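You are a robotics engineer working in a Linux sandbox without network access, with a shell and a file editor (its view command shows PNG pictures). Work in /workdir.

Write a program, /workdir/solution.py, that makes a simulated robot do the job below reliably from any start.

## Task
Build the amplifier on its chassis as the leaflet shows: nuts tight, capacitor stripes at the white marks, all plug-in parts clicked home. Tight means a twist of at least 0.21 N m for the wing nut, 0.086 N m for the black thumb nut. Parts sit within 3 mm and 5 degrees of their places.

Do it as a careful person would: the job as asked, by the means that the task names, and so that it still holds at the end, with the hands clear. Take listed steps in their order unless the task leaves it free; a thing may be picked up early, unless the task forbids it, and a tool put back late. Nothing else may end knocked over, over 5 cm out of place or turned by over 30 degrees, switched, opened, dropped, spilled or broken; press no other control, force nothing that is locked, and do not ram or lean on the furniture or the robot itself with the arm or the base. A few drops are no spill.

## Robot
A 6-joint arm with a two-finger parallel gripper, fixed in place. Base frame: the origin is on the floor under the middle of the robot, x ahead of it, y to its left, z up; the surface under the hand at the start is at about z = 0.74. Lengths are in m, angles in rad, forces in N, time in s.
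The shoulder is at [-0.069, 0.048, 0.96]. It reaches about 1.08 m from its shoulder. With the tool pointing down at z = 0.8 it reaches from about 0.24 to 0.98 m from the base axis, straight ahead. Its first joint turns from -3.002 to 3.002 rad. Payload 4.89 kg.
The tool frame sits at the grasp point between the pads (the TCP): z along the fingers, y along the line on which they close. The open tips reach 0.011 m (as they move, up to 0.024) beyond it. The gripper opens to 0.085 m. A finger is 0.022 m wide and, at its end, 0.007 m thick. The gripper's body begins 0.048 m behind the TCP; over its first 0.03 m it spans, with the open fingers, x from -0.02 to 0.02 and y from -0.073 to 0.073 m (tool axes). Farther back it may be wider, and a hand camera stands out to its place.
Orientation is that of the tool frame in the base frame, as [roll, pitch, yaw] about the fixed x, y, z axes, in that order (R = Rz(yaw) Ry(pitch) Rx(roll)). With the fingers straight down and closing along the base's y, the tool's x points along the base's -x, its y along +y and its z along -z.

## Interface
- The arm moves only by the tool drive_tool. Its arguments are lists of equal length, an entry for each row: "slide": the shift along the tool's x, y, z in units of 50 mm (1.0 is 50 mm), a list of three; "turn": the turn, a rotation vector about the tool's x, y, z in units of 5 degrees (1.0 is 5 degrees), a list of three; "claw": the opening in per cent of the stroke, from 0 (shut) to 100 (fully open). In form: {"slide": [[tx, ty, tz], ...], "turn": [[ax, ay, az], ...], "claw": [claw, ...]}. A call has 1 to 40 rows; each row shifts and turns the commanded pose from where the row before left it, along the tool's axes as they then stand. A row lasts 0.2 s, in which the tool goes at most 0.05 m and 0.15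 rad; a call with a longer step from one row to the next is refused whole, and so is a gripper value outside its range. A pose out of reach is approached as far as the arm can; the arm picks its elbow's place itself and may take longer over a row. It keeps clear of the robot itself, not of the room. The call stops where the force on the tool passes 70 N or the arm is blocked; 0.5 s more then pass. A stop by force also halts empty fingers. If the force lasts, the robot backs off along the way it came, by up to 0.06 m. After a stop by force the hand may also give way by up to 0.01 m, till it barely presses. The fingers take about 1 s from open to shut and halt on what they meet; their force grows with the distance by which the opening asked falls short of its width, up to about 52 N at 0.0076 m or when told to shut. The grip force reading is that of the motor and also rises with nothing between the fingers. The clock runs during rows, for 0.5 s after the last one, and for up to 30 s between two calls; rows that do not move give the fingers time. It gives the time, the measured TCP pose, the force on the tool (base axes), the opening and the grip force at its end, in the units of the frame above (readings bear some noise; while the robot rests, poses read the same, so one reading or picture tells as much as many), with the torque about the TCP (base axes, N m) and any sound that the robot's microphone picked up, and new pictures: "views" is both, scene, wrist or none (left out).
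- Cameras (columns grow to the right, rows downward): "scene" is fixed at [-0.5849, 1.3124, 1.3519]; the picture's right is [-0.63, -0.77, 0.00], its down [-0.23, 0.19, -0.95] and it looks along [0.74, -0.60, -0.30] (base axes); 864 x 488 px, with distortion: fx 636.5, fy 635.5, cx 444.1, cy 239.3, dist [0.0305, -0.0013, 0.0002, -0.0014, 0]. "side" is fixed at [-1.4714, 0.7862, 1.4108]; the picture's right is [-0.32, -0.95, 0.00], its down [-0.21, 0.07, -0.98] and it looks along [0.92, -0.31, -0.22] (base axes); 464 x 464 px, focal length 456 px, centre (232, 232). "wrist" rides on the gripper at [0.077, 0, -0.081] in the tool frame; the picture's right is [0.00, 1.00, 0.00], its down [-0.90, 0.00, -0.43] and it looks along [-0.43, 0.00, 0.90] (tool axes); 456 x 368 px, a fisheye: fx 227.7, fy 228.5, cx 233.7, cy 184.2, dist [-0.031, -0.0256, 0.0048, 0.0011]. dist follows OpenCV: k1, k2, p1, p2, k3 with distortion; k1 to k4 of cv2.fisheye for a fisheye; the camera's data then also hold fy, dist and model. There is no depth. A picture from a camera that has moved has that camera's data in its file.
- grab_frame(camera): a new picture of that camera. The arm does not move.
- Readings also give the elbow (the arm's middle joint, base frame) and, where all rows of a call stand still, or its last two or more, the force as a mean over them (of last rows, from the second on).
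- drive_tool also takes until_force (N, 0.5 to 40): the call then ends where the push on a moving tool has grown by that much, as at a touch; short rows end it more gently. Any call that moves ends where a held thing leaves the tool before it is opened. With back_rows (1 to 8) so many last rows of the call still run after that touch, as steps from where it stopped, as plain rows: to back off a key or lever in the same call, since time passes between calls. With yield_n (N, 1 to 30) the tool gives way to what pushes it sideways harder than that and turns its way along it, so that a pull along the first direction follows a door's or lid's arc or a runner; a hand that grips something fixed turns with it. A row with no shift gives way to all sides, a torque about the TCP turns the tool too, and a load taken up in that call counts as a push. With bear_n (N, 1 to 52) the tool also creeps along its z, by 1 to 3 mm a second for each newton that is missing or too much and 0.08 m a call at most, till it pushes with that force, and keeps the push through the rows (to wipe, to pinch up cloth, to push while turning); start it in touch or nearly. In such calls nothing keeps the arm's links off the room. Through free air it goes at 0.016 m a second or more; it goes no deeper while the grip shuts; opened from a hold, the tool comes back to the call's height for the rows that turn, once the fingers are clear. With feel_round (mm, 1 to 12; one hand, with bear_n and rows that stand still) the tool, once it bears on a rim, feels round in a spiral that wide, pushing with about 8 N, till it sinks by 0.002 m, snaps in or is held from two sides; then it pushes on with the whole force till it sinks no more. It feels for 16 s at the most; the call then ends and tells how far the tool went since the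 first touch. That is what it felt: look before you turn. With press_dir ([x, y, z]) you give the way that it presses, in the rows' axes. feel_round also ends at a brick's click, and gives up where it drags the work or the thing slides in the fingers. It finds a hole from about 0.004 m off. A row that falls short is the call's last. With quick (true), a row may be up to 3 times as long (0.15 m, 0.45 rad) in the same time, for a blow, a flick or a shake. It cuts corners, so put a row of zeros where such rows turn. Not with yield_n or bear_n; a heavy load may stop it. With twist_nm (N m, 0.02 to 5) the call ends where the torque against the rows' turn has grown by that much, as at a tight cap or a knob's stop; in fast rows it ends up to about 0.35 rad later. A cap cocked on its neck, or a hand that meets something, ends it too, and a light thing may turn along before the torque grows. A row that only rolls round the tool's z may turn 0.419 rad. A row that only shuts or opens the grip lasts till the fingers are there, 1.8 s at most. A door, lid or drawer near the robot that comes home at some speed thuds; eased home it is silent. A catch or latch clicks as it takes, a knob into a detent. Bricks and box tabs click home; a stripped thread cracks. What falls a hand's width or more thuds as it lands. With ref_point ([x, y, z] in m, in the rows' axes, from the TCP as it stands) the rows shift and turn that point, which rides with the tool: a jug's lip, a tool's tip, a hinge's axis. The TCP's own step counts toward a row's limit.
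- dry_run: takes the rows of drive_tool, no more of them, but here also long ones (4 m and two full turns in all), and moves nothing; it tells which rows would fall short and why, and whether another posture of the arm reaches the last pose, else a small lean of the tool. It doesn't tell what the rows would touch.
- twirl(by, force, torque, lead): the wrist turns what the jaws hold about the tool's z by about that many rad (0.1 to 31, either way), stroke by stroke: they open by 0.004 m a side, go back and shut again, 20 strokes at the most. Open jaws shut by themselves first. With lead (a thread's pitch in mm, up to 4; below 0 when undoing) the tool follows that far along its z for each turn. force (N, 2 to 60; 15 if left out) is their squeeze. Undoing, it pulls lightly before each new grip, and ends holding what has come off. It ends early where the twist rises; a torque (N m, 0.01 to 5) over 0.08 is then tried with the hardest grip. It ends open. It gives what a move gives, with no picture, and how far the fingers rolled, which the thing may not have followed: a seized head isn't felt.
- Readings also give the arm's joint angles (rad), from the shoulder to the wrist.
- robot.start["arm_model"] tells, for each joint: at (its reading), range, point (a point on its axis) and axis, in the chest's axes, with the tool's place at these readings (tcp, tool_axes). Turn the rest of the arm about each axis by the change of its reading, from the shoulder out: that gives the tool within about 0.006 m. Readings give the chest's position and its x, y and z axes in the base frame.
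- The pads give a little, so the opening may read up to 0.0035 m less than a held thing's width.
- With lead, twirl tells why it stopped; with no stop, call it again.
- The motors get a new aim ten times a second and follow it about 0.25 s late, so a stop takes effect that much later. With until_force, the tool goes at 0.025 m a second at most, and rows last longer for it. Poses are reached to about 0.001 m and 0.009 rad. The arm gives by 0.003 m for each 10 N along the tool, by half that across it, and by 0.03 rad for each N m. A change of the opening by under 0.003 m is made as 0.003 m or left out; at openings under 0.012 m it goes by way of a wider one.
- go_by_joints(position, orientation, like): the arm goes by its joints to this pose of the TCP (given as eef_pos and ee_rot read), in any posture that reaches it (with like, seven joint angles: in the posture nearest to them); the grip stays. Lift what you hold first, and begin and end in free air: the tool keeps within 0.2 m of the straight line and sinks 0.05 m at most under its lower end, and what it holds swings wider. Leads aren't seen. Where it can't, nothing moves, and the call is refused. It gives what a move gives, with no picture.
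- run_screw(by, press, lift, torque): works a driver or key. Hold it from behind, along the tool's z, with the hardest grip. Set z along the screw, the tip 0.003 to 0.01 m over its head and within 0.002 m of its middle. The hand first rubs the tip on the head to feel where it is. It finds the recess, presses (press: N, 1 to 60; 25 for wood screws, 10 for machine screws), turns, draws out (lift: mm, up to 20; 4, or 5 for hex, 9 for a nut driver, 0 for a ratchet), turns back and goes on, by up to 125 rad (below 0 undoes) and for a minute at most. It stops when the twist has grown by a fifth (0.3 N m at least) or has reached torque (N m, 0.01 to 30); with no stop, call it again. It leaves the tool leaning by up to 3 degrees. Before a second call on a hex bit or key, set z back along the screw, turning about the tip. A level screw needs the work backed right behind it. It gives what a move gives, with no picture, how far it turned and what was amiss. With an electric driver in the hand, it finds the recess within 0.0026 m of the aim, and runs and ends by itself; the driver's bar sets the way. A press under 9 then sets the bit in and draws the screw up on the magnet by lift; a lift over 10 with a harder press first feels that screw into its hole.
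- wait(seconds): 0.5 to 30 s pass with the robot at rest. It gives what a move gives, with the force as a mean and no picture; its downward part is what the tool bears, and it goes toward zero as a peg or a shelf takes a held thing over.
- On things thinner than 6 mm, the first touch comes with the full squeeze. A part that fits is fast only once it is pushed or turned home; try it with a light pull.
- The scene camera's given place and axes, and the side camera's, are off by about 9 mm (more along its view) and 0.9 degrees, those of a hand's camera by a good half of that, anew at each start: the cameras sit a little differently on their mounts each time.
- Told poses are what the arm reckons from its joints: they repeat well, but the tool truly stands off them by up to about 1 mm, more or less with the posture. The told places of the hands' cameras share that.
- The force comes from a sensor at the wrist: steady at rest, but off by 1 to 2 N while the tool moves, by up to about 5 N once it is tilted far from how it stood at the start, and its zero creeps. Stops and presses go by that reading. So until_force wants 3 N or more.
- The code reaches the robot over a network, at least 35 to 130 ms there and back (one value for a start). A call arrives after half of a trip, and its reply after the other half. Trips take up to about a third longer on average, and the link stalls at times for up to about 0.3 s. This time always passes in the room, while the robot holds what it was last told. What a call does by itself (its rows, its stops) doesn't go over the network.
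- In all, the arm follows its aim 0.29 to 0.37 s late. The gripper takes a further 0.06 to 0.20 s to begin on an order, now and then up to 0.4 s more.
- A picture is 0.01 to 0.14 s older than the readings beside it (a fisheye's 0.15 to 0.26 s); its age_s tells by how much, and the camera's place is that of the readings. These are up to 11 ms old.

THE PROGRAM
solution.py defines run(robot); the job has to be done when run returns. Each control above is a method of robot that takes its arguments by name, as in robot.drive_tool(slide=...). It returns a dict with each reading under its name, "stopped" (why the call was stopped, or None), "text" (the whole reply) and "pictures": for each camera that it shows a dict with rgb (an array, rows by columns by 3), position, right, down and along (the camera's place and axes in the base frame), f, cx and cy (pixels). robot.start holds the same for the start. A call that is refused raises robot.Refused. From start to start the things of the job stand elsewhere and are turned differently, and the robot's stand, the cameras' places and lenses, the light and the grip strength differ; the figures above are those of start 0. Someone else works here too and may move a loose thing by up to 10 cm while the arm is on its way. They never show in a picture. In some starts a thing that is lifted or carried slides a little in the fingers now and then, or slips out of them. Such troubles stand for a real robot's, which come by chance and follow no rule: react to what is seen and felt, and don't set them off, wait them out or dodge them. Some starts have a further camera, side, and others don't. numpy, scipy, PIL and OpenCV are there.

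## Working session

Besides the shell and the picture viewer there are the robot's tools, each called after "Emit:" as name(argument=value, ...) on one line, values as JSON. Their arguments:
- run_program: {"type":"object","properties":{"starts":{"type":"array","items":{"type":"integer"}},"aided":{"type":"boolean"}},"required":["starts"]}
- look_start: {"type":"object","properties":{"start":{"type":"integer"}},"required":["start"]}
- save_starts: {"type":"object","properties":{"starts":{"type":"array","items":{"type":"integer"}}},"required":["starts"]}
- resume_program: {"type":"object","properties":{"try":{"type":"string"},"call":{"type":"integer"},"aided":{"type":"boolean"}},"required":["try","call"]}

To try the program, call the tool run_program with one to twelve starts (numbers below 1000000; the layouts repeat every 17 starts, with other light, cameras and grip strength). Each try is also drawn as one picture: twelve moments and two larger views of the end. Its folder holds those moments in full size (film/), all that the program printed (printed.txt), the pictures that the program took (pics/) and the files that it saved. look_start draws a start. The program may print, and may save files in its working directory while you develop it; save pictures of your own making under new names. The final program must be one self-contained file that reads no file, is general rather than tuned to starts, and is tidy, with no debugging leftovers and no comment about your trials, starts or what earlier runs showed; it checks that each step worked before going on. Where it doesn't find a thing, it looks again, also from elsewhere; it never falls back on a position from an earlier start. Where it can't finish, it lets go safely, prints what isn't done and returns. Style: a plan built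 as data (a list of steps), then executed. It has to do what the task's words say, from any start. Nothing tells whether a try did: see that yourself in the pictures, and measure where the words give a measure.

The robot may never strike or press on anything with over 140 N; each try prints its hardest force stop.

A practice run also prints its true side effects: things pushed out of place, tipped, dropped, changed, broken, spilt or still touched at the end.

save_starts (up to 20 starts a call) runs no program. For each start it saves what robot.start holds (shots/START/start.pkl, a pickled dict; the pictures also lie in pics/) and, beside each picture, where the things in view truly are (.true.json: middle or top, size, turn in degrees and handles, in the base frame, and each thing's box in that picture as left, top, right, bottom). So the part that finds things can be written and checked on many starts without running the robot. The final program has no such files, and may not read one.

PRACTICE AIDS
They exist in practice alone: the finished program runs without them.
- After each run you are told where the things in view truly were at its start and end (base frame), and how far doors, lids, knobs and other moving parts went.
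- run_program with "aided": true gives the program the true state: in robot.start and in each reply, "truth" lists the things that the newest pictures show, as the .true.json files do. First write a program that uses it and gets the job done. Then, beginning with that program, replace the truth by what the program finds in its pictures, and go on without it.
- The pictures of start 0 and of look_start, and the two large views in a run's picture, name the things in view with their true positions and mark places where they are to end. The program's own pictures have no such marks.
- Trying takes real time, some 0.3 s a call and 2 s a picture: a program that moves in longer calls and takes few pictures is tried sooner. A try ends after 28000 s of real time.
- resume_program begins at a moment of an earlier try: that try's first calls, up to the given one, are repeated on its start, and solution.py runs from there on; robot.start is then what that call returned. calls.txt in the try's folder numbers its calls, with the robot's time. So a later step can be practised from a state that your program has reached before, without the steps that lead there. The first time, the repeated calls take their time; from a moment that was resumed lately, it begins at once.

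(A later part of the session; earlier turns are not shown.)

```bash
cd /workdir; cat src/p40*.py src/p50*.py
```

```text
# ---------------------------------------------------------------- the arm

STRAIGHT_DOWN = np.diag([-1.0, 1.0, -1.0, 1.0])
AIM_STEP = np.array([0.6 * MM] * 3 + [0.006] * 3)


def pointing_down(point, yaw, lean=0.0):
    """The tool at a point, its camera behind it as seen along yaw, its tips leaning forward."""
    return shift(*point) @ turn(yaw * Z) @ STRAIGHT_DOWN @ turn(-lean * Y)


class Kinematics:
    """The six joints, elbow up, with the lengths of the robot's own arm model."""

    def __init__(self, start):
        model = start['arm_model']
        points, axes = np.array(model['point']), np.array(model['axis'])
        side = axes[1]
        flat = points - np.outer(points @ side, side)
        self.base = points[0] + start['chest position']
        self.upper, self.fore = length(flat[3] - flat[1]), length(flat[4] - flat[3])
        self.elbow_aside, self.aside = (points[[3, 5]] - points[0]) @ side
        self.wrist = (points[6] - points[5]) @ -axes[5]
        self.hand = (np.array(model['tcp']) - points[5]) @ axes[6]
        self.limits = np.array([r for r in model['range'] if r[0] < r[1]])

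    def joints(self, pose, spare=0.03):
        """The joint angles for a pose of the tool, or None where it is out of reach."""
        along = pose[:3, 2]
        centre = place_of(pose) - self.hand * along - self.base
        if length(centre[:2]) < self.aside + 0.1:
            return None
        first = heading(centre) - math.asin(self.aside / length(centre[:2]))
        out = np.array([math.cos(first), math.sin(first), 0])
        side = np.cross(Z, out)
        axis = unit(np.cross(along, side))
        root = centre - self.wrist * axis
        far, high = root @ out, root[2]
        cosine = (far ** 2 + high ** 2 - self.upper ** 2 - self.fore ** 2) / (2 * self.upper * self.fore)
        if abs(cosine) > (0.985 if spare > 0 else 0.9995):
            return None
        third = math.acos(cosine)
        second = math.atan2(far, high) - math.atan2(self.fore * math.sin(third),
                                                    self.upper + self.fore * cosine)
        angles = np.array([first, second, third, second + third + math.atan2(axis[2], axis @ out),
                           math.acos(np.clip(along @ side, -1, 1)),
                           math.atan2(along @ np.cross(pose[:3, 0], axis), -axis @ pose[:3, 0])])
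        inside = (angles > self.limits[:, 0] + spare) & (angles < self.limits[:, 1] - spare)
        return angles if inside.all() else None

    def chain(self, angles):
        """The elbow, the forearm's end, both wrist joints, and the tool's pose."""
        first, second, third, fourth, fifth, sixth = angles
        out = np.array([math.cos(first), math.sin(first), 0])
        side = np.cross(Z, out)
        elbow = (self.base + self.elbow_aside * side
                 + self.upper * (math.sin(second) * out + math.cos(second) * Z))
        end = elbow + self.fore * (math.sin(second + third) * out + math.cos(second + third) * Z)
        root = end + (self.aside - self.elbow_aside) * side
        pitch = fourth - second - third
        axis = math.cos(pitch) * out + math.sin(pitch) * Z
        centre = root + self.wrist * axis
        along = math.cos(fifth) * side + math.sin(fifth) * np.cross(side, axis)
        across = -math.cos(sixth) * axis - math.sin(sixth) * np.cross(along, axis)
        pose = shift(*(centre + self.hand * along))
        pose[:3, :3] = np.array([across, np.cross(along, across), along]).T
        return np.array([elbow, end, root, centre]), pose

    def raised(self, angles, height):
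        """The posture after lifting the tool from the shoulder, if the height is above zero."""
        swing = max(0, height) / length((self.chain(angles)[0][2] - self.base)[:2])
        return angles - swing * np.array([0, 1, 0, 1, 0, 0])

    @staticmethod
    def between(first, last, per_row=1):
        """Postures on the way from one to another, so many for each row that it takes."""
        rows = 1 + int(np.abs((last - first) / [0.045, 0.045, 0.08, 0.12, 0.12, 0.12]).max())
        return np.linspace(first, last, rows * per_row + 1)[1:]


class Arm:
    """Drives the tool through poses in the base frame and keeps the newest readings."""

    def __init__(self, robot):
        self.robot = robot
        self.kinematics = Kinematics(robot.start)
        self.lens = Lens()
        self.heard, self.lost = '', False
        self.note(robot.start)
        self.aim = self.pose
        self.claw = min(100.0, 100 * self.gap / STROKE)

    def note(self, reply):
        self.reply = reply
        self.pose = shift(*reply['eef_pos'])
        self.pose[:3, :3] = Rotation.from_euler('xyz', reply['ee_rot']).as_matrix()
        self.gap = reply['finger_gap']
        self.force = np.array(reply.get('mean force', reply['ft_force']))
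        self.twist = float(np.array(reply['torque']) @ -self.pose[:3, 2])
        self.heard += reply.get('heard') or ''
        self.stopped = reply['stopped']
        self.lost = self.lost or 'left the tool' in (self.stopped or '')

    def call(self, control, **arguments):
        try:
            self.note(control(**arguments))
        except self.robot.Refused as refusal:
            raise Setback(f'the robot refused a move: {refusal}') from refusal

    def follow(self, poses, pace=0.045, rest=0, loaded=False, **options):
        """Goes through the poses by at most pace per row, then rests for some rows.

        Returns whether it got through. The rows count from the commanded pose, which the tool
        follows only to a step; unless it is loaded, the readings correct what is known of it.
        """
        rows, last = [], self.aim
        for pose in poses:
            move = as_six(inverse(last) @ pose)
            count = 1 + int(max(length(move[:3]) / pace, length(move[3:]) / (3.1 * pace)))
            stations = [last @ nudge(move * k / count) for k in range(count + 1)]
            rows += [as_six(inverse(a) @ b) for a, b in zip(stations, stations[1:])]
            last = pose
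        rows = np.array(rows + [np.zeros(6)] * rest)
        for first in range(0, len(rows), 40):
            some = rows[first:first + 40]
            self.call(self.robot.drive_tool, slide=(some[:, :3] / 0.05).tolist(),
                      turn=(some[:, 3:] / (5 * DEG)).tolist(), claw=[self.claw] * len(some),
                      views='none', **options)
            if self.stopped:
                self.aim = self.pose
                return False
        self.aim = self.pose if 'bear_n' in options or 'yield_n' in options else last
        if rest and not loaded:
            self.aim = self.pose @ nudge(np.clip(as_six(inverse(self.pose) @ self.aim),
                                                 -AIM_STEP, AIM_STEP))
        return True

    def go_exactly(self, pose):
        """A short way through the air by the joints, which the rows' steps do not blur."""
        angles = Rotation.from_matrix(pose[:3, :3]).as_euler('xyz')
        self.call(self.robot.go_by_joints, position=place_of(pose).tolist(), orientation=angles.tolist(),
                  like=list(self.reply['joint angles']))
        self.aim = self.pose if self.stopped else pose

    def grip(self, gap):
        self.claw, self.lost = float(np.clip(100 * gap / STROKE, 0, 100)), False
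        self.follow([], rest=1, loaded=True)

    def steady_twist(self):
        twists = []
        for _ in range(5):
            self.follow([], rest=1, loaded=True)
            twists.append(self.twist)
        return float(np.mean(twists))

    def look(self):
        view = View(self.robot.grab_frame(camera='wrist')['pictures']['wrist'], self.lens, self.gap)
        self.lens.note(self.pose, view.told)
        return view
# ---------------------------------------------------------------- telling paints apart

def likelihoods(view, colours):
    """The log-likelihood of every paint (last axis) for a view's colours, over an unknown one's."""
    result = np.empty(colours.shape[:-1] + (len(COLOURS),), np.float32)
    burnt_out = (colours * view.tint > 247) @ [1, 2, 4]
    for pattern in np.unique(burnt_out):
        where = burnt_out == pattern
        some, doubt = colours[where], np.diag([4.5 + 14 * (pattern >> k & 1) for k in range(3)]) ** 2
        for k, colour in enumerate(0.9 * COLOURS):
            cover = 0.27 ** 2 * np.outer(colour, colour) + GLOSS[k] ** 2 + doubt
            misfit = (((some - colour) @ np.linalg.inv(cover)) * (some - colour)).sum(-1)
            result[where, k] = 13 - 4.5 * np.log1p(misfit / 6) - 0.5 * np.linalg.slogdet(cover)[1]
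    return result


def likeliest_paints(view):
    """For every pixel its paint's number; -1 for an unknown one, HAND where nothing shows."""
    if view.paints is None:
        odds = likelihoods(view, view.image())
        view.paints = np.where(odds.max(-1) > -0.5, odds.argmax(-1), -1)
        view.paints[view.paints == HAND] = BLACK
        bench = cv2.morphologyEx(np.uint8(view.paints == BENCH), cv2.MORPH_OPEN, np.ones((3, 3)))
        _, labels, stats, _ = cv2.connectedComponentsWithStats(bench, connectivity=4)
        view.paints[(view.paints == BENCH) & ((stats[labels, cv2.CC_STAT_AREA] < 1500) | (bench == 0))] = -1
        pixels = np.mgrid[:odds.shape[1], :odds.shape[0]].T
        fingers = trace([(finger_solids(view.gap), view.tool)], view.eye,
                        view.rays(pixels[::2, ::2].reshape(-1, 2)))[1] == HAND
        fingers = cv2.resize(np.uint8(fingers.reshape(pixels[::2, ::2].shape[:2])), odds.shape[1::-1])
        view.paints[~view.shows(pixels) | (cv2.dilate(fingers, np.ones((19, 19))) > 0)] = HAND
    return view.paints


def paints_at(view, points):
    paints = likeliest_paints(view)
    pixels = np.clip(np.rint(view.pixels(points)).astype(int), 0, np.array(paints.shape[::-1]) - 1)
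    return paints[pixels[..., 1], pixels[..., 0]]


def paint_numbers(names):
    return [PAINT_NAMES.index(name) for name in names.split()]


# ---------------------------------------------------------------- recognising parts

class Window:
    """The pixels of a view around a point, in which a thing of some radius is sought."""

    def __init__(self, view, point, radius, reach, around=()):
        self.view = view
        per_metre = view.focal[0] / length(point - view.eye)
        self.step = max(0.8, radius * per_metre / (18 if radius < 0.1 else 36))
        self.reach = int(reach * per_metre / self.step + 1)
        half = int(1.1 * radius * per_metre / self.step + 4) + self.reach
        pixels = view.pixels(point) + self.step * np.mgrid[-half:half + 1, -half:half + 1].T
        inner = (slice(self.reach, -self.reach),) * 2
        ways = view.rays(pixels)
        self.ways = ways[inner]
        hand = (finger_solids(view.gap), view.tool)
        behind = trace([hand, *around], view.eye, ways.reshape(-1, 3))[1].reshape(ways.shape[:2])
        shown = view.shows(pixels, 2) & (cv2.dilate(np.uint8(behind == HAND), np.ones((3, 3))) == 0)
        odds = likelihoods(view, view.sample(pixels, 1 if self.step < 2 else 2))
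        self.paints = 1 / (1 + np.exp(np.maximum(odds.max(-1, keepdims=True), 0) - odds - 2))
        self.ground = np.maximum(np.take_along_axis(self.paints, behind[..., None], -1)[..., 0],
                                 self.paints[..., [BENCH, WOOD]].max(-1))
        self.paints[~shown], self.ground[~shown] = 0.4, 0.7
        self.bare = np.float32(behind == BENCH)

    def match(self, kind, pose):
        """How alike the kind looks here, from 0 to 1, and the pose slid to where it does most."""
        depth, paint, _, _ = trace([(kind.solids, pose)], self.view.eye, self.ways.reshape(-1, 3))
        paint = np.where(np.isfinite(depth), paint, -1).reshape(self.ways.shape[:2])
        body = np.uint8(paint >= 0)
        if not body.any():
            return 0.0, pose

        def mean(picture, mask):
            return cv2.matchTemplate(np.ascontiguousarray(picture), np.float32(mask / mask.sum()),
                                     cv2.TM_CCORR)

        masks = {k: paint == k for k in np.unique(paint) if k >= 0}
        weights = {k: mask.sum() ** 0.6 for k, mask in masks.items()}
        inside = sum(weights[k] * mean(self.paints[..., k], mask) for k, mask in masks.items())
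        own = self.paints[..., list(masks)].max(-1)
        outside = mean(np.maximum(self.ground * (1 - 0.6 * own * self.bare), 0.6 * (1 - own)),
                       cv2.dilate(body, np.ones((7, 7))) > body)
        scores = inside / sum(weights.values()) * outside
        cell = np.array(np.unravel_index(scores.argmax(), scores.shape))
        middle = kind.middle_at(pose)
        there = self.view.pixels(middle) + (cell[::-1] - self.reach) * self.step
        return float(scores.max()), shift(*self.view.on_level(there, middle[2]) - middle) @ pose


def orientations(kind, stances):
    """A kind's orientations on a level, as far as they look different."""
    for stance in stances:
        twins = kind.twins if abs(stance[2, 2]) > 0.9 else 1 + kind.two_ended
        for yaw in np.arange(0, 360 / twins, 15):
            yield turn(yaw * DEG * Z) @ stance


def recognise(views, kind, point, level, reach, around=(), stances=None):
    """The score and pose of a kind that rests on a level, about where the first view sees a point.

    The first view proposes poses, and all views judge them.
    """
    view = views[0]
    window = Window(view, point, kind.radius, reach, around)
    found = []
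    for orientation in orientations(kind, stances or kind.stances):
        height = kind.middle_at(kind.resting(orientation, point, level))[2]
        place = view.on_level(view.pixels(point), height)
        found.append(window.match(kind, kind.resting(orientation, place, level)))
    found.sort(key=lambda match: -match[0])
    others = [Window(other, kind.middle_at(found[0][1]), 1.2 * kind.radius, 2 * MM, around)
              for other in views[1:]]
    return max(((np.mean([score] + [other.match(kind, pose)[0] for other in others]), pose)
                for score, pose in found[:12]), key=lambda match: match[0])


def best_views(views, point, count):
    """The nearest views that show a point well."""
    ring = point + 0.012 * np.array([X, -X, Y, -Y])
    good = [view for view in views if (paints_at(view, ring) != HAND).all()]
    return sorted(good, key=lambda view: length(view.eye - point))[:count]


def patches(view, kind, level):
    """The middles of a view's patches that have a kind's colours and could be of its size."""
    mask = np.isin(likeliest_paints(view), paint_numbers(kind.colours))
    _, _, stats, centres = cv2.connectedComponentsWithStats(np.uint8(mask))
    for (*_, wide, high, area), centre in zip(stats[1:], centres[1:]):
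        point = view.on_level(centre, level + kind.middle[2])
        far = length(point - view.eye)
        across = 2 * kind.radius * view.focal[0] / far
        if (view.eye[2] - level > 0.6 * far and area > max(6, 0.04 * across ** 2)
                and max(wide, high) < 1.4 * across + 4):
            yield point


def stains(view, kind, level, scene):
    """The points where a view has a kind's colours and the models of a scene have not."""
    pitch = 0.002
    cells = level_cells(shift(*view.eye[:2], level + kind.middle[2]), (-0.25, -0.25), (0.25, 0.25), pitch)
    paints = paints_at(view, cells)
    expected = trace(scene, view.eye, unit(cells - view.eye).reshape(-1, 3))[1].reshape(paints.shape)
    odd = np.isin(paints, paint_numbers(kind.colours)) & (paints != expected)
    share = cv2.GaussianBlur(np.float32(odd), (0, 0), 0.4 * kind.radius / pitch)
    peaks = (share > 0.12) & (share == cv2.dilate(share, np.ones((int(kind.radius / pitch),) * 2)))
    return cells[peaks]


def sightings(views, kind, level, wanted, around=(), hints=patches):
    """Scores and poses, best first, of what looks like a kind at the points that are wanted."""
    tried, found = [], []
    for point, view in sorted(((point, view) for view in views for point in hints(view, kind, level)
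                               if wanted(point)), key=lambda pair: length(pair[0] - pair[1].eye)):
        if all(length((point - other)[:2]) > 0.7 * kind.radius + 0.004 for other in tried):
            tried.append(point)
            judges = [view] + [other for other in best_views(views, point, 3) if other is not view]
            found.append(recognise(judges[:3], kind, point, level, 0.5 * kind.radius, around))
    return sorted(found, key=lambda match: -match[0])


# ---------------------------------------------------------------- big things, seen from above

def level_cells(frame, low, high, pitch):
    xs, ys = (np.arange(a, b, pitch) for a, b in zip(low, high))
    return carry(frame, np.stack([*np.meshgrid(xs, ys), np.zeros((len(ys), len(xs)))], -1))


def best_oblong(filled, bare, pitch, half, yaws, open_back=False):
    """The score, cell and yaw of the oblong that is best filled and has a bare rim round it."""
    reach = int((length(half) + 0.03) / pitch)
    offsets = np.mgrid[-reach:reach + 1, -reach:reach + 1].T * pitch
    found = []
    for yaw in yaws:
        local = offsets @ turn(yaw * Z)[:2, :2]
        beyond = (np.abs(local) - half).max(-1)
        rim = (beyond > 0.003) & (beyond < 0.025) & (local[..., 1] < (half[1] if open_back else 1))
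        inside, rim = np.float32((beyond < 0) / (beyond < 0).sum()), np.float32(rim / rim.sum())
        score = (cv2.filter2D(np.float32(filled), -1, inside - rim)
                 * np.minimum(1, 2 * cv2.filter2D(np.float32(bare), -1, rim)))
        found.append((score.max(), np.unravel_index(score.argmax(), score.shape), yaw))
    return max(found)


def chassis_guess(view):
    """Where a view shows a blue-grey oblong of the chassis's size with wood round it, or None."""
    cells = level_cells(shift(*view.eye[:2], BENCH_HEIGHT + 0.012), (-0.65, -0.65), (0.65, 0.65), 0.005)
    paints = paints_at(view, cells)
    score, cell, yaw = best_oblong(np.isin(paints, paint_numbers('chassis grey steel navy blue fins')),
                                   paints == BENCH, 0.005, (0.162, 0.082), np.arange(60) * 3 * DEG)
    return shift(*cells[cell][:2], BENCH_HEIGHT) @ turn(yaw * Z) if score > 0.45 else None


def fit_chassis(view, guess):
    stages = ((4, 5), (3, 4), (2, 3))
    return max((fit_pose([view], CHASSIS.solids, guess @ turn(yaw * Z), (0.03, 0.03) + ON_LEVEL[2:],
                         (), stages) for yaw in (0, math.pi)), key=lambda fit: fit[1])


class Relief:
    """How high unknown things may stand on the bench: all space that no view shows to be empty."""

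    LOW, HIGH, PITCH = np.array([-0.85, -0.5]), np.array([0.9, 0.65]), 0.005

    def __init__(self, views, frame):
        self.frame = frame
        self.cells = level_cells(frame, self.LOW, self.HIGH, self.PITCH)
        paints = np.array([paints_at(view, self.cells) for view in views])
        seen, bare = (paints != HAND).sum(0), (paints == BENCH).sum(0)
        self.bare = bare > 0.2 * seen
        wide = cv2.morphologyEx(np.uint8(self.bare), cv2.MORPH_OPEN, np.ones((9, 9)))
        self.bench = cv2.fillConvexPoly(0 * wide, cv2.convexHull(cv2.findNonZero(wide)), 1) > 0
        covered = np.uint8(self.bench & ~self.bare & (seen > 1))
        standing = cv2.morphologyEx(covered, cv2.MORPH_OPEN, np.ones((3, 3))) > 0
        self.heights = np.zeros(standing.shape, np.float32)
        for height in np.arange(0.01, 0.31, 0.01):
            self.heights[standing] = height
            paints = np.array([paints_at(view, self.cells[standing] + height * Z) for view in views])
            standing[standing] = (paints == BENCH).sum(0) < np.clip((paints != HAND).sum(0) / 3, 1, 2)

    def leaflet(self):
        """The pose of the leaflet that stands behind the frame's origin, or None."""
        behind = np.abs(carry(inverse(self.frame), self.cells)[..., 0]) < 0.45
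        score, cell, yaw = best_oblong((self.heights > 0) & behind, self.bare, self.PITCH,
                                       (0.212, 0.07), np.arange(-40, 41, 1.5) * DEG, open_back=True)
        pose = self.frame @ turn(yaw * Z)
        pose[:3, 3] = self.cells[cell]
        return pose @ shift(0, -0.07, 0) if score > 0.65 else None

    def leave_out(self, kind, pose, margin):
        """Forgets what stands where a thing with its own model does, down to what it rests on."""
        corners = np.int32(np.rint(self.index(carry(pose, kind.corners))))
        mask = cv2.fillConvexPoly(np.zeros(self.heights.shape, np.uint8), cv2.convexHull(corners), 1)
        near = cv2.dilate(mask, np.ones((2 * int(margin / self.PITCH) + 1,) * 2)) > 0
        self.heights[near] = np.minimum(self.heights[near], max(0, kind.lowest(pose) - self.frame[2, 3] - 0.003))

    def index(self, points):
        return (carry(inverse(self.frame), points)[..., :2] - self.LOW) / self.PITCH

    def at(self, picture, points):
        cells = np.clip(np.rint(self.index(points)).astype(int), 0, np.array(picture.shape[::-1]) - 1)
        return picture[cells[..., 1], cells[..., 0]]
```

```bash
cd /workdir; cat src/p60*.py src/p70*.py
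```

```text
# ---------------------------------------------------------------- what is known to stand where

@dataclass(eq=False)
class Thing:
    """likeness: how well the search bore it out; merit: how well close views did, if there were any."""
    kind: Kind
    pose: np.ndarray
    fitted: bool = False
    likeness: float = 1.0
    merit: float = None
    fell: bool = False

    @property
    def doubted(self):
        return self.merit is not None and self.merit < self.kind.sure

    @property
    def middle(self):
        return self.kind.middle_at(self.pose)

    def outline(self):
        return cv2.convexHull(np.float32(carry(self.pose, self.kind.corners)[:, :2]))

    def covers(self, point, margin):
        return cv2.pointPolygonTest(self.outline(), (float(point[0]), float(point[1])), True) > -margin


class World:
    """The things with a model, and the relief of all else."""

    FAR = 0.03

    def __init__(self):
        self.things = []
        self.level = BENCH_HEIGHT
        self.relief = self.roofs = None

    def take_relief(self, relief):
        self.relief, self.level = relief, relief.frame[2, 3]
        self.roofs = [cv2.dilate(relief.heights, cv2.getStructuringElement(cv2.MORPH_ELLIPSE, (n, n)))
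                      for n in (3, 11, 21)]

    def add(self, thing):
        """Enters a thing, which then stands for what the relief had in its place."""
        self.things.append(thing)
        self.relief.leave_out(thing.kind, thing.pose, 0.012)
        self.take_relief(self.relief)

    def fitted(self, kind):
        return next(thing for thing in self.things if thing.fitted and thing.kind is kind)

    def move_assembly(self, member, pose):
        """Moves the chassis and all that is fitted to it so that one of them comes to a pose."""
        change = pose @ inverse(member.pose)
        for thing in self.things:
            if thing.fitted:
                thing.pose = change @ thing.pose

    def decks(self):
        """The broad things on which a part may land, each with the height of its main face."""
        return [(thing, carry(thing.pose, thing.kind.solids[0].corners)[:, 2].max()) for thing in self.things
                if thing.kind.radius > 0.025 and thing.kind is not LEAFLET and not thing.doubted]

    def scene(self, point, without=(), within=0.08):
        """The models that may show near a point."""
        return [(thing.kind.solids, thing.pose) for thing in self.things if thing not in without
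                and length(thing.middle - point) < thing.kind.radius + within]

    def headroom(self, points, radii):
        """The room that is left between each of some balls and the bench with its relief."""
        roof = 0 if self.relief is None else np.choose(
            np.digitize(radii, (0.008, 0.032)), [self.relief.at(r, points) for r in self.roofs])
        return points[..., 2] - radii - self.level - roof

    def room(self, points, radii, without=(), only=None):
        """The room, up to FAR, that is left round each of some balls."""
        flat, radii = points.reshape(-1, 3), np.broadcast_to(radii, points.shape[:-1]).ravel()
        room = np.full(len(flat), self.FAR)
        if only is None:
            room = np.minimum(room, self.headroom(flat, radii))
        centre = flat.mean(0)
        extent = (lengths(flat - centre) + radii).max() + self.FAR
        for thing in only or self.things:
            if thing in without or length(thing.middle - centre) > thing.kind.radius + extent:
                continue
            near = np.flatnonzero(lengths(flat - thing.middle) < thing.kind.radius + radii + self.FAR)
            local = carry(inverse(thing.pose), flat[near])
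            for solid in thing.kind.solids:
                close = lengths(local - solid.middle) < solid.radius + radii[near] + room[near]
                if close.any():
                    some = near[close]
                    room[some] = np.minimum(room[some], solid.distance(local[close]) - radii[some])
        return room.reshape(points.shape[:-1])

    def free_distance(self, without):
        """For each cell of the relief, how far the nearest thing or edge of the bench is."""
        free = np.uint8(self.relief.bench & (self.relief.heights == 0))
        for thing in self.things:
            if thing not in without:
                corners = self.relief.index(carry(thing.pose, thing.kind.corners))
                cv2.fillConvexPoly(free, cv2.convexHull(np.int32(np.rint(corners))), 0)
        return cv2.distanceTransform(free, cv2.DIST_L2, 5) * self.relief.PITCH


# ---------------------------------------------------------------- planning grips and ways

HOVER = 0.045
LEAN_LIMIT = 62 * DEG


@dataclass
class Move:
    """A way to take a thing to a goal. hold is the tool's pose in the thing's frame."""
    cost: float
    hold: np.ndarray
    width: float
    opening: float
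    source: np.ndarray
    goal: np.ndarray


def lean_of(tool):
    return math.acos(np.clip(-tool[2, 2], -1, 1))


def grip_frames(kind, pose):
    """Each grip of a kind with each way to turn the finger tips, which stand at the grip's middle."""
    rolls = (kind.cylinder or kind is WING_NUT) and abs(pose[2, 2]) < 0.9
    for grip in kind.grips:
        level = heading(pose[2, :2]) + 90 * DEG * grip.axis[0] if rolls else 0
        spins = range(SPINS // kind.twins if kind.cylinder else 1)
        other, steps = X if grip.axis[2] else Z, range(1 if grip.axis[2] and kind.cylinder else 24)
        for spin, sign, step in itertools.product(spins, (1, -1), steps):
            frame = np.eye(4)
            frame[:3, :3] = np.array([np.cross(other, sign * grip.axis), sign * grip.axis, -other]).T
            spun = turn((level + spin * math.tau / SPINS) * Z)
            frame = spun @ shift(*grip.patch.mean(0)) @ frame @ turn(step * 15 * DEG * Y)
            yield grip, frame, carry(inverse(frame) @ spun, grip.patch)


def seatings(patch):
    """Where the tips may stand from a grip's middle, and how well the pads cover its faces there."""
    deepest = min(patch[:, 2].max() / MM + 5, 34 + patch[:, 2].min() / MM)
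    places = np.array([(x, 0, z) for x in (0, -2, 2, -4, 4, -6, 6, -8, 8)
                       for z in np.arange(deepest, patch[:, 2].min() / MM + 2.5, -1.0)]) * MM
    away = patch - places[:, None]
    cover = np.clip(np.minimum(0.011 - np.abs(away[..., 0]), -away[..., 2]) / 0.002, 0, 1).mean(1)
    worth = cover - 25 * np.abs(places[:, 0])
    return places[cover > 0.25], worth[cover > 0.25]


class Planner:
    def __init__(self, world, kinematics):
        self.world, self.kinematics = world, kinematics

    def body_balls(self, angles, extra=()):
        """Balls round the wrist, the forearm and the hand's body, and more in the tool's frame."""
        (elbow, end, root, centre), tool = self.kinematics.chain(angles)
        balls = np.vstack([HAND_BALLS, *extra])
        return np.vstack([np.c_[carry(tool, balls[:, :3]), balls[:, 3]], [*centre, 0.068], [*root, 0.068],
                          *[[*(end + (elbow - end) * k / 4), 0.066] for k in range(3)]])

    def body_room(self, postures, extra=(), without=()):
        balls = np.array([self.body_balls(angles, extra) for angles in postures])
        return self.world.room(balls[..., :3], balls[..., 3], without).min(1)

    def view_posture(self, tool):
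        """The joint angles for looking from a pose with open fingers; None where there is no room."""
        angles = self.kinematics.joints(tool, 0.1)
        if angles is None or angles[2] < 0.3 or abs(math.sin(angles[4])) < 0.35:
            return None
        return angles if self.body_room([angles], [finger_balls(STROKE)])[0] > 0.009 else None

    def posture_cost(self, tool, without=()):
        """How awkward it is for the arm to come down to this pose; None where it cannot."""
        angles = self.kinematics.joints(tool, 0.12)
        if angles is None or self.kinematics.joints(shift(0, 0, HOVER + 0.02) @ tool) is None:
            return None
        room = self.body_room([angles], without=without)[0]
        if room < 0 or abs(math.sin(angles[4])) < 0.35:
            return None
        return (0.3 * max(0, 1 - room / 0.015) + 0.3 * max(0, 0.6 - angles[2])
                + 0.01 * angles[5] ** 2 + 0.15 * lean_of(tool) ** 2)

    def seating_costs(self, thing, pose, tips, width, opening, places):
        """The cost of each place of the tips about a pose of the tips; inf where they do not fit."""
        tool = tips @ shift(0, 0, -tip_depth(width))
        cost = self.posture_cost(tool, [thing])
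        if cost is None:
            return None
        skin = np.vstack([finger_points(opening), finger_points(width + 0.0025)])
        points = carry(tool, skin[None, :, :3] + places[:, None])
        ground = self.world.headroom(points, skin[:, 3]).min(1)
        room = self.world.room(points, skin[:, 3], [thing], only=self.world.things).min(1)
        own = self.world.room(points, skin[:, 3], only=[Thing(thing.kind, pose)]).min(1)
        cost += np.array([0.1, 0.5]) @ np.maximum(0, 1 - np.array([ground, room]) / 0.002)
        return np.where(np.min([ground, room, own], 0) > 0, cost, np.inf)

    def moves(self, thing, goals, leans=(0, LEAN_LIMIT)):
        """Ways to take a thing to any of some poses, with a lean in a range there, best first."""
        kind, found, known = thing.kind, [], {}

        def cheapest(poses, limits, grip, frame, opening, places):
            options = []
            for pose in poses:
                tips = pose @ frame
                if abs(tips[2, 1]) < 0.4 and limits[0] <= lean_of(tips) <= limits[1]:
                    key = (grip, len(places), *np.round(tips[:3].ravel(), 4))
                    if key not in known:
                        known[key] = self.seating_costs(thing, pose, tips, grip.width, opening, places)
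                    if known[key] is not None:
                        options.append((known[key] + 3 * abs(tips[2, 1]), pose))
            return options

        sources, goals = kind.same_as(thing.pose), [same for goal in goals for same in kind.same_as(goal)]
        for grip, frame, patch in grip_frames(kind, thing.pose):
            if not any(leans[0] <= lean_of(goal @ frame) <= leans[1] for goal in goals):
                continue
            places, worth = seatings(patch)
            opening = grip.width + 0.007
            starts = cheapest(sources, (0, LEAN_LIMIT), grip, frame, opening, places)
            if not starts or np.isinf([cost for cost, _ in starts]).all():
                continue
            start_costs = np.array([cost for cost, _ in starts])
            for cost, goal in cheapest(goals, leans, grip, frame, opening, places):
                total = grip.cost + cost + start_costs.min(0) - worth
                best = total.argmin()
                if np.isfinite(total[best]):
                    hold = frame @ shift(*places[best] - tip_depth(grip.width) * Z)
                    found.append(Move(total[best], hold, grip.width, opening,
                                      starts[start_costs[:, best].argmin()][1], goal))
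        return sorted(found, key=lambda move: move.cost)

    def spots(self, thing, towards, count=4):
        """Roomy places on the bench, well within reach, to put a thing down on its way."""
        relief, free = self.world.relief, self.world.free_distance([thing])
        cells = relief.cells[..., :2]
        out = lengths(cells - self.kinematics.base[:2])
        way = lengths(cells - thing.middle[:2]) + lengths(cells - towards[:2])
        worth = np.minimum(free, thing.kind.radius + 0.06) - 0.06 * way - np.maximum(0, np.abs(out - 0.6) - 0.14)
        for _ in range(count):
            spot = cells.reshape(-1, 2)[worth.argmax()]
            worth[lengths(cells - spot) < 0.09] = -1
            yield spot, free

    def resting_places(self, thing, stance, spot, free):
        """Poses of a thing in a stance on a spot that leave room round it."""
        kind = thing.kind
        low, high = kind.corners.min(0), kind.corners.max(0)
        box = np.stack(np.meshgrid(*np.linspace(low, high, 9).T), -1).reshape(-1, 3)
        twins = kind.twins if abs(stance[2, 2]) > 0.9 else 1
        poses = [kind.resting(turn(yaw * DEG * Z) @ stance @ turn(tilt * X), spot, self.world.level)
                 for yaw in np.arange(0, 360 / twins, 15 if twins == SPINS else 30)
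                 for tilt in (kind.tilts if stance is UPRIGHT else [0])]
        return [pose for pose in poses if self.world.relief.at(free, carry(pose, box)).min() > 0.012]

    def route(self, thing, goal, leans, stops):
        """The first move of a way to a goal on which a thing is put down so many times; or None.

        At its last stop it stands upright, if it is of a kind that can.
        """
        if not stops:
            return next(iter(self.moves(thing, [goal], leans)), None)
        upright = [stance for stance in thing.kind.stances if stance is UPRIGHT]
        others = [stance for stance in thing.kind.stances if stance is not UPRIGHT]
        source = thing.pose
        for stance in (upright or others) if stops == 1 else others:
            for spot, free in self.spots(thing, place_of(goal)):
                tried = []
                for move in self.moves(thing, self.resting_places(thing, stance, spot, free)):
                    if all(length(move.goal[:3, 2] - axis) > 0.01 for axis in tried):
                        tried.append(move.goal[:3, 2])
                        thing.pose = move.goal
                        onward = self.route(thing, goal, leans, stops - 1)
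                        thing.pose = source
                        if onward:
                            return move
        return None

    def rolls_over(self, tips, gap, thing):
        """The tool straight down with its tips at a point, rolls from there, and the room at each."""
        tool = pointing_down(tips + tip_depth(gap) * Z, heading(tips - self.kinematics.base))
        tool = tool @ turn(-self.kinematics.joints(tool, -1)[5] * Z)
        rolls, skin = np.arange(-160, 161, 2.5) * DEG, finger_points(gap)
        poses = [tool @ turn(roll * Z) for roll in rolls]
        room = self.world.room(np.array([carry(pose, skin[:, :3]) for pose in poses]), skin[:, 3], [thing])
        return tool, rolls, np.where([self.posture_cost(pose, [thing]) is None for pose in poses], -1, room.min(1))

    def lifts(self, pose, angles, height):
        """Postures over a pose: swung up from the shoulder, straight up, and up towards the robot."""
        inward = np.r_[unit(self.kinematics.base[:2] - pose[:2, 3]), 0]
        places = [max(0, height) * (Z + slant * inward) for slant in (0, 0.6)]
        postures = [self.kinematics.joints(shift(*place) @ pose, -0.02) for place in places]
        return [self.kinematics.raised(angles, height)] + [other for other in postures if other is not None]

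    def way(self, start, goal, extra, without=()):
        """Legs of tool poses from one pose in the air to another, as low as is free; or None."""
        def free(first, last):
            return self.body_room(self.kinematics.between(first, last, 4), extra, without).min() >= least

        ends = [self.kinematics.joints(pose, -0.02) for pose in (start, goal)]
        if ends[0] is None or ends[1] is None:
            return None
        least = min(0.008, *self.body_room(ends, extra, without) - 0.001)
        lower, higher = sorted((start[2, 3], goal[2, 3]))
        for level in [lower, *(higher + np.arange(0, 0.4, 0.025))]:
            lifted = [next((up for up in self.lifts(pose, end, level - pose[2, 3]) if free(end, up)), None)
                      for pose, end in zip((start, goal), ends)]
            if lifted[0] is not None and lifted[1] is not None and free(*lifted):
                corners = [ends[0], *lifted, ends[1]]
                return [[self.kinematics.chain(q)[1] for q in self.kinematics.between(a, b)]
                        for a, b in zip(corners, corners[1:]) if length(a - b) > 1e-6]
        return None
# ---------------------------------------------------------------- going about

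def above(pose, height):
    return shift(0, 0, height) @ pose


class Pilot:
    """Takes the hand, and what it holds, through the air. hold is the tool's pose in that thing's frame."""

    def __init__(self, robot):
        self.arm = Arm(robot)
        self.world = World()
        self.planner = Planner(self.world, self.arm.kinematics)
        self.held = self.hold = None

    def go(self, poses, **options):
        if not self.arm.follow(poses, **options):
            raise Setback(f'the arm stopped: {self.arm.stopped}')

    def go_warily(self, pose, force=8):
        """A straight way that ends at a touch. One stop alone may come from the sensor's noise."""
        for _ in range(2):
            if self.arm.follow([pose], pace=0.005, rest=2, until_force=force):
                return True
        return False

    def balls(self, gap):
        """Balls round the fingers, as they are and at a gap, and round their load (tool frame)."""
        balls = [finger_balls(self.arm.gap), finger_balls(gap)]
        if self.held:
            points = carry(inverse(self.hold), self.held.kind.skin)
            balls.append(np.c_[points, np.full(len(points), 0.004)])
        return balls

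    def clear_of(self, tool, balls):
        """The lowest pose straight over one of the tool in which the balls have room."""
        for _ in range(20):
            angles = self.arm.kinematics.joints(tool, -0.02)
            if (angles is None or self.arm.kinematics.joints(above(tool, 0.005)) is None
                    or self.planner.body_room([angles], balls)[0] > 0.008):
                break
            tool = above(tool, 0.005)
        return tool

    def travel(self, goal, gap=None):
        """Goes to a pose in the air. On the way, empty fingers go to the gap if one is given."""
        balls = self.balls(self.arm.gap if gap is None else gap)
        first, last = self.clear_of(self.arm.aim, balls), self.clear_of(goal, balls)
        legs = self.planner.way(first, last, balls)
        if legs is None:
            raise Setback('there is no free way')
        if first is not self.arm.aim:
            self.go([first], pace=0.02, rest=1)
        if gap is not None:
            self.arm.claw = 100 * gap / STROKE
        self.go([pose for leg in legs for pose in leg + leg[-1:]], rest=2)
        if last is not goal and not self.go_warily(goal):
            raise Setback('the hand met something on its way down')

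    def can_reach(self, tool):
        balls = self.balls(STROKE)
        return self.planner.way(self.clear_of(self.arm.aim, balls), tool, balls) is not None

    def look_from(self, tool):
        self.travel(tool, STROKE)
        return self.arm.look()
```

```bash
cd /workdir; cat src/p75*.py src/p80*.py
```

```text
# ---------------------------------------------------------------- finding things

# Places of the camera in the chassis's frame: (x, y) for a survey of the bench round it and for a
# closer sweep, and (x, y, height, yaw, lean) for finding how the camera sits on the hand.
SURVEY = [(-0.4, -0.15), (-0.15, -0.17), (0.1, -0.17), (0.35, -0.17), (0.55, -0.15),
          (0.5, 0.08), (0.3, 0.08), (0, 0.02), (-0.35, 0.05)]
SWEEP = [(side * x, y) for side, y in ((1, -0.25), (-1, -0.08), (1, 0.1)) for x in np.linspace(-0.6, 0.6, 8)]
GAUGING = [(0, -0.05, 0.2, 0, 0), (0.1, 0, 0.17, 1.5, 0), (-0.1, 0, 0.17, -1.5, 0),
           (0, -0.16, 0.15, 0, 0.5), (0.024, 0.018, 0.19, 2.2, -0.3), (-0.024, 0.018, 0.19, -2.2, -0.3)]
BIG = [BOARD, PAD, DISC, RING, COVER, CONTROL, CARD, CAPACITOR, CARD_RACK]
SMALL = [RELAY, FUSE, WING_NUT, THUMB_NUT, ORANGE_KNOB, GREY_KNOB]
SIGHT = np.array([-0.35, 0, 0.937])
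ASKEW = (0.01, 0.01, 0.004, 0.15, 0.15, 0.3)


def camera_at(point, yaw, lean=0.0):
    """The pose of the tool that puts its camera at a point."""
    tool = pointing_down((0, 0, 0), yaw, lean)
    return shift(*point - carry(tool, place_of(CAMERA_IN_TOOL))) @ tool


class Scout:
    """Looks for things with the hand camera and enters them in the world.

    fall is where the hand was when it lost a part, as long as that part is not picked up again.
    """

    def __init__(self, pilot, counts):
        self.pilot, self.counts = pilot, counts
        self.arm, self.world, self.planner = pilot.arm, pilot.world, pilot.planner
        self.chassis = None
        self.fall = None

    def take_stock(self):
        self.pilot.go([above(self.arm.aim, max(0, HIGH - self.arm.aim[2, 3]))])
        overview = self.find_chassis()
        views = self.survey(SURVEY, 0.33) + [overview]
        self.map_bench(views)
        self.gauge_lens(overview)
        self.map_bench(views)
        for kinds in [[kind] for kind in BIG] + [SMALL]:
            self.enter(views, kinds)

    def within_reach(self, tool):
        """The tool's pose, drawn towards the robot as far as needed; None if that does not help."""
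        inward = np.r_[unit(self.arm.kinematics.base[:2] - tool[:2, 3]), 0]
        for step in np.arange(0, 0.3, 0.015):
            if self.planner.view_posture(shift(*step * inward) @ tool) is not None:
                return shift(*step * inward) @ tool
        return None

    def find_chassis(self):
        """Looks round from high up, and returns a view from over the chassis."""
        for out, bearing in itertools.product((0.42, 0.62), (35, -15, 80, -60, 120, -105, 160, -150)):
            place = self.arm.kinematics.base + out * turn(bearing * DEG * Z)[:3, 0]
            tool = self.within_reach(camera_at(np.r_[place[:2], HIGH + 0.08], bearing * DEG))
            guess = None if tool is None else chassis_guess(self.pilot.look_from(tool))
            if guess is None:
                continue
            yaw = heading(place_of(guess))
            tool = self.within_reach(camera_at(place_of(guess) + turn(yaw * Z)[:3, :3] @ (-0.08, 0, 0.4), yaw))
            view = self.pilot.look_from(tool)
            guess = chassis_guess(view)
            if guess is not None:
                pose, score = fit_chassis(view, guess)
                if score > 0.1:
                    self.chassis = Thing(CHASSIS, pose, fitted=True)
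                    return view
        raise Setback('the chassis is not to be seen')

    def survey(self, stations, height, yaw=0.0):
        """Views from those of some stations that the arm can get to."""
        frame, views = self.chassis.pose, []
        for x, y in stations:
            tool = self.within_reach(camera_at(carry(frame, (x, y, height)), heading(frame[:3, 1]) + yaw))
            if tool is not None and self.pilot.can_reach(tool):
                views.append(self.pilot.look_from(tool))
        return views

    def map_bench(self, views):
        relief = Relief(views, self.chassis.pose)
        leaflet = relief.leaflet()
        self.world.take_relief(relief)
        self.world.things = []
        self.world.add(self.chassis)
        if leaflet is not None:
            self.world.add(Thing(LEAFLET, leaflet))

    def gauge_lens(self, overview):
        views, frame = [overview], self.chassis.pose
        for x, y, height, yaw, lean in GAUGING:
            for more in (0, 0.03, 0.06, 0.09):
                tool = camera_at(carry(frame, (x, y, height + more)), heading(frame[:3, 1]) + yaw, lean)
                if self.planner.view_posture(tool) is not None:
                    views.append(self.pilot.look_from(tool))
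                    break
        self.chassis.pose, = fit_lens(self.arm.lens, [(views, CHASSIS.solids, frame)])

    def enter(self, views, kinds):
        """Enters the likeliest sightings of some kinds, as many of each as are still missing."""
        def free(point, margin=0.002):
            return (self.world.relief.at(self.world.relief.bench, point)
                    and length(point - self.chassis.middle) < 0.75
                    and not any(length((thing.middle - point)[:2]) < 0.008 if thing.doubted
                                else self.fall is None and thing.covers(point, margin)
                                for thing in self.world.things if thing.kind is not CARD_RACK))

        around = [(CHASSIS.solids, self.chassis.pose)]
        found = self.fallen(views, kinds[0]) if self.fall is not None else [
            Thing(kind, pose, likeness=likeness) for kind in kinds for rest in kind.rests
            for likeness, pose in sightings(views, kind, self.world.level + rest, free, around)]
        for thing in sorted(found, key=lambda thing: -thing.likeness):
            known = sum(other.kind is thing.kind and not other.doubted for other in self.world.things)
            if thing.likeness > 0.25 and known < self.counts.get(thing.kind, 1) and free(thing.middle, 0.004):
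                self.world.things = [other for other in self.world.things
                                     if not (other.doubted and other.covers(thing.middle, 0.01))]
                self.world.add(thing)

    def fallen(self, views, kind):
        """What looks like a part that fell, be it on the bench or on other things."""
        others = [thing for thing in self.world.things if not thing.doubted]
        scene, found = [(thing.kind.solids, thing.pose) for thing in others], []
        decks = [(deck, level) for deck, level in self.world.decks() if deck.covers(self.fall, 0.2)]
        for deck, level in [(None, self.world.level), *decks]:
            def wanted(point):
                return deck.covers(point, 0.5 * kind.radius) if deck else not self.chassis.covers(point, 0)

            found += [Thing(kind, pose, likeness=likeness, fell=True) for likeness, pose
                      in sightings(views, kind, level, wanted, scene, partial(stains, scene=scene))]
        return [thing for thing in found
                if all(length(other.middle - thing.middle) > 0.008 for other in others if other.kind is kind)]

    def look_closely(self, thing, lean, yaw=None):
        """A close view of a thing with about this lean, and heading if one is given; or None."""
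        point, options = thing.middle, []
        roll = self.arm.reply['joint angles'][-1]
        distance = 0.165 + 0.5 * max(0, thing.kind.radius - 0.03)
        for towards, tilt, more in itertools.product(np.arange(24) * 15 * DEG, (0, 0.25, 0.5, 0.75), (0, 0.05)):
            tool = pointing_down((0, 0, 0), towards, tilt)
            eye = point - (distance + more) * tool[:3, :3] @ SIGHT
            tool = camera_at(eye, towards, tilt)
            angles = self.planner.view_posture(tool)
            if angles is not None:
                line = point + np.outer(np.arange(0.02, 0.12, 0.008), unit(eye - point))
                hidden = self.world.room(line, 0.006, [thing]).min() < 0
                astray = 0.1 * abs(angles[5] - roll) if yaw is None else abs(wrapped(towards - yaw))
                cost = 2 * abs(tilt - lean) + 10 * more + astray + 0.04 * angles[5] ** 2 + 2 * hidden
                options.append((cost, tool))
        for _, tool in sorted(options, key=lambda option: option[0])[:12]:
            if self.pilot.can_reach(tool):
                return self.pilot.look_from(tool)
        return None

    def identify(self, thing, views):
        """Corrects a thing's kind and pose by what views show in its place, and sets its merit."""
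        around, found = self.world.scene(thing.middle, [thing]), []
        decks = [level for deck, level in self.world.decks()
                 if deck is not thing and deck.covers(thing.middle, 0.5 * thing.kind.radius)]
        for kind in SMALL if thing.kind in SMALL and not thing.fell else [thing.kind]:
            levels = [self.world.level + rest for rest in kind.rests]
            if self.chassis.covers(thing.middle, 0):
                levels = decks + [thing.kind.lowest(thing.pose)]
            elif thing.fell:
                levels += decks
            for level, stance in itertools.product(levels, kind.stances):
                likeness, pose = recognise(views, kind, thing.middle, level, 0.008, around, [stance])
                pose, fit = fit_pose(views, kind.solids, pose, around=around)
                found.append((likeness + fit, fit, kind, pose))
        thing.merit, fit, thing.kind, thing.pose = max(found, key=lambda option: option[0])
        if len(views) > 1:
            tilts = [0 * X] + [0.3 * axis for axis in (X, -X, Y, -Y)] * thing.fell
            askew, better = max((fit_pose(views, thing.kind.solids, turned_about(thing.pose, thing.middle, tilt),
                                          ASKEW, around, WIDE_TO_FINE) for tilt in tilts), key=lambda f: f[1])
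            thing.merit += max(0, better - fit - 0.15)
            if (better > fit + 0.12 if thing.fell else
                    better > fit + 0.3 and length(as_six(inverse(thing.pose) @ askew)[3:]) > 6 * DEG):
                thing.pose = askew

    def examine(self, thing):
        """Looks at a thing from above and aslant, and returns the views."""
        kind, pose, views = thing.kind, thing.pose, [self.look_closely(thing, 0)]
        if views[0] is None:
            thing.merit = 0.0
            return []
        self.identify(thing, views)
        yaws = [heading(thing.middle - views[0].eye) + math.copysign(1.5, self.arm.reply['joint angles'][-1])]
        if thing.kind is CAPACITOR and abs(thing.pose[2, 2]) < 0.5:
            yaws = [heading(end * thing.pose[:3, 2]) for end in (1, -1)]
        views += filter(None, [self.look_closely(thing, 0.5, yaw) for yaw in yaws])
        self.identify(thing, views)
        if thing.doubted:
            if thing.merit < 0.6 * thing.kind.sure:
                thing.kind, thing.pose = kind, pose
            if all(paints_at(view, thing.middle) == BENCH for view in views):
                self.world.things.remove(thing)
            self.enter(views, [kind])
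        else:
            self.refit_neighbours(thing, views)
        return views

    def refit_neighbours(self, thing, views):
        for other in self.world.things:
            if (other is not thing and not other.fitted and other.kind is not LEAFLET
                    and other.covers(thing.middle, thing.kind.radius + 0.035)):
                pose, fit = fit_pose(views, other.kind.solids, other.pose, ON_LEVEL,
                                     self.world.scene(other.middle, [other]), WIDE_TO_FINE)
                if fit > 0.15:
                    other.pose = pose

    def candidates(self, kind):
        """What may be a part of this kind: things that are known, then what searches turn up."""
        def known(wanted):
            while things := [thing for thing in self.world.things if not thing.fitted and wanted(thing)]:
                yield max(things, key=lambda thing: thing.likeness)

        def own(thing):
            return thing.kind is kind and not thing.doubted and (thing.fell or self.fall is None)

        def mistakable(thing):
            return kind in SMALL and thing.kind in SMALL and thing.merit is None and self.fall is None

        if self.fall is not None and not any(map(own, self.world.things)):
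            x, y, _ = carry(inverse(self.chassis.pose), self.fall)
            self.enter(self.survey([(x - 0.05, y - 0.07), (x + 0.05, y - 0.07)], 0.22), [kind])
        yield from itertools.islice(known(own), 6)
        for stations, height, yaw in ((SURVEY, 0.3, 0.5), (SWEEP, 0.22, 0.0)):
            views = self.survey(stations, height, yaw)
            for _ in range(2):
                self.enter(views, [kind])
                yield from itertools.islice(known(own), 2)
            yield from known(mistakable)

    def find(self, kind):
        """A loose part of this kind that close views bear out, and those views."""
        for thing in self.candidates(kind):
            views = self.examine(thing)
            if thing.kind is kind and not thing.doubted:
                return thing, views
        nearly = [thing for thing in self.world.things if thing.kind is kind and thing.doubted]
        for thing in sorted(nearly, key=lambda thing: -thing.merit)[:1]:
            views = self.examine(thing)
            if thing.kind is kind and thing.merit > 0.6 * kind.sure:
                return thing, views
        raise Setback(f'no {kind.name} is to be seen')
# ---------------------------------------------------------------- handling parts

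STIFFNESS = 3000
# How far a part is expected to sit from where it was gripped, and how far it may slide (tool axes).
IN_HAND = (0.0015, 0.0005, 0.0005, 0.004, 0.005, 0.01)
SLIDING = (0.005, 0.0005, 0.005, 0.02, 0.25, 0.02)


class Handler:
    """Takes parts up, lowers them by feel and lets them go."""

    def __init__(self, pilot, scout):
        self.pilot, self.scout = pilot, scout
        self.arm, self.world, self.planner = pilot.arm, pilot.world, pilot.planner
        self.move = None
        self.unloaded = 0.0

    @property
    def held_pose(self):
        return self.arm.pose @ inverse(self.pilot.hold)

    @property
    def push(self):
        return self.arm.force[2] - self.unloaded

    @property
    def snapped(self):
        return 'snap' in self.arm.heard

    def holds(self):
        return abs(self.arm.gap - self.move.width + 0.001) < 0.003 and not self.arm.lost

    def fetch(self, kind, goal, leans):
        """Takes a part so that it can go to a goal, if need be after turning or moving it."""
        for _ in range(5):
            thing, views = self.scout.find(kind)
            for stops in range(thing.fell, 3):
                if move := self.planner.route(thing, goal, leans, stops):
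                    break
            else:
                raise Setback(f'there is no room to grip the {kind.name}')
            self.take(thing, move, views)
            if not stops:
                return
            self.set_down(move.goal)
        raise Setback(f'the {kind.name} cannot be taken so that it fits')

    def take(self, thing, move, views):
        thing.pose, self.move = move.source, move
        self.pilot.travel(above(thing.pose @ move.hold, HOVER), move.opening)
        if views:
            thing.pose, _ = fit_pose(views + [self.arm.look()], thing.kind.solids, thing.pose,
                                     around=self.world.scene(thing.middle, [thing]))
        tool = thing.pose @ move.hold
        self.pilot.go([above(tool, HOVER)])
        if not (self.pilot.go_warily(above(tool, 0.004)) and self.arm.follow([tool], pace=0.002, rest=2)):
            raise Setback(f'the fingers met something over the {thing.kind.name}')
        # The pads centre and square the part; along them, it stays where it was.
        hold = move.hold @ nudge(as_six(inverse(tool) @ self.arm.pose) * (1, 0, 1, 0, 1, 0))
        self.arm.grip(move.width - thing.kind.squeeze)
        self.arm.follow([], rest=3, loaded=True)
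        if not self.holds():
            self.arm.grip(move.opening)
            raise Setback(f'the fingers did not close on the {thing.kind.name}')
        unloaded = self.arm.force[2]
        self.pilot.go([above(self.arm.aim, 0.004)], pace=0.002, rest=3, loaded=True)
        if unloaded - self.arm.force[2] > 8:
            self.arm.follow([tool], pace=0.002, rest=1)
            self.arm.grip(move.opening)
            raise Setback(f'the {thing.kind.name} does not come up')
        self.world.things.remove(thing)
        self.pilot.held, self.pilot.hold = thing, hold
        thing.fell, self.scout.fall = False, None
        self.pilot.go([above(self.arm.aim, HOVER)], pace=0.02, rest=1)

    def measure_hold(self, view):
        """Corrects the hold by a view, and returns the part's pose."""
        part, axes = self.pilot.held, view.tool[:3, :3]
        if not self.holds():
            raise Setback(f'the {part.kind.name} has left the fingers')
        expected = view.tool @ inverse(self.pilot.hold)
        around = self.world.scene(place_of(expected), within=0.15)
        spin = np.r_[np.zeros(5), 0.04 * (part.kind is CAPACITOR)]
        pose, fit = fit_pose([view], part.kind.solids, expected, IN_HAND + spin, around, axes=axes)
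        slid, better = fit_pose([view], part.kind.solids, expected, SLIDING + spin, around, WIDE_TO_FINE, axes)
        if better > fit + 0.25:
            self.pilot.hold = inverse(slid) @ view.tool
            raise Setback(f'the {part.kind.name} has slid in the fingers')
        self.pilot.hold = inverse(pose) @ view.tool
        return pose

    def sink(self, depth, limit, step):
        """Goes down in steps till a snap or a push over the limit, or for a depth through free air."""
        self.arm.follow([], rest=3)
        self.unloaded, self.arm.heard = self.arm.force[2], ''
        floor = self.arm.pose[2, 3] - depth
        for _ in range(int((depth + 2 * limit / STIFFNESS) / step) + 3):
            self.pilot.go([above(self.arm.aim, -step)], rest=3, loaded=True)
            if self.snapped or self.push > limit or self.arm.pose[2, 3] < floor:
                break

    def ease(self):
        """Takes all but a light touch off what the hand presses on."""
        for _ in range(3):
            if self.push > 5:
                self.arm.follow([above(self.arm.aim, (self.push - 3) / STIFFNESS)], pace=0.004, rest=3, loaded=True)

    def feel_round(self, force):
        """Rubs the held part on the rim that it rests on, till it drops in."""
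        self.ease()
        self.arm.follow([], rest=1, bear_n=force, feel_round=3, press_dir=(-self.arm.aim[2, :3]).tolist())
        self.arm.follow([], rest=3, loaded=True)

    def withdraw(self):
        self.pilot.go([above(self.arm.aim, 0.004)], pace=0.002)
        self.pilot.go([above(self.arm.aim, HOVER)], pace=0.02, rest=1)

    def let_go(self):
        """Releases the held part where it is, and returns it."""
        self.ease()
        part = self.pilot.held
        part.pose, part.likeness, part.merit = self.held_pose, 2.0, None
        self.arm.grip(self.move.opening)
        self.pilot.held = None
        self.world.add(part)
        self.withdraw()
        return part

    def set_down(self, pose):
        tool = pose @ self.pilot.hold
        self.pilot.travel(above(tool, HOVER))
        if self.pilot.go_warily(above(tool, 0.005)):
            self.sink(0.008, 2, 0.001)
        else:
            self.unloaded = self.arm.force[2]
        self.let_go()

    def press(self, part, top, limit, step):
        """Presses with the shut finger tips on a part whose top is to come to a point, till it snaps."""
        tool, rolls, room = self.planner.rolls_over(top, 0, part)
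        best = (np.minimum(room, 0.003) - 0.0002 * np.abs(rolls)).argmax()
        if room[best] < 0:
            raise Setback(f'there is no room to press the {part.kind.name}')
        proud = max(0, part.kind.highest(part.pose) - top[2]) + 0.003
        tool = above(tool @ turn(rolls[best] * Z), proud)
        self.pilot.travel(above(tool, 0.025), 0.0)
        self.arm.grip(0)
        self.pilot.go_warily(tool)
        self.sink(proud + 0.002, limit, step)
        self.ease()
        self.withdraw()
        return self.snapped

    def recover(self):
        """Gets the hand clear after a setback, and puts back what it still holds."""
        empty = self.arm.lost or self.arm.gap < self.arm.claw / 100 * STROKE + 0.0015
        if self.pilot.held and empty:
            self.pilot.held, self.scout.fall = None, place_of(self.arm.pose)
        lifted = above(self.arm.aim, 0.06)
        free = self.arm.kinematics.joints(lifted) is None or self.pilot.go_warily(lifted, 14)
        if self.pilot.held and free:
            self.set_down(self.move.source)
        elif self.pilot.held:
            self.unloaded = self.arm.force[2]
            self.let_go()
```

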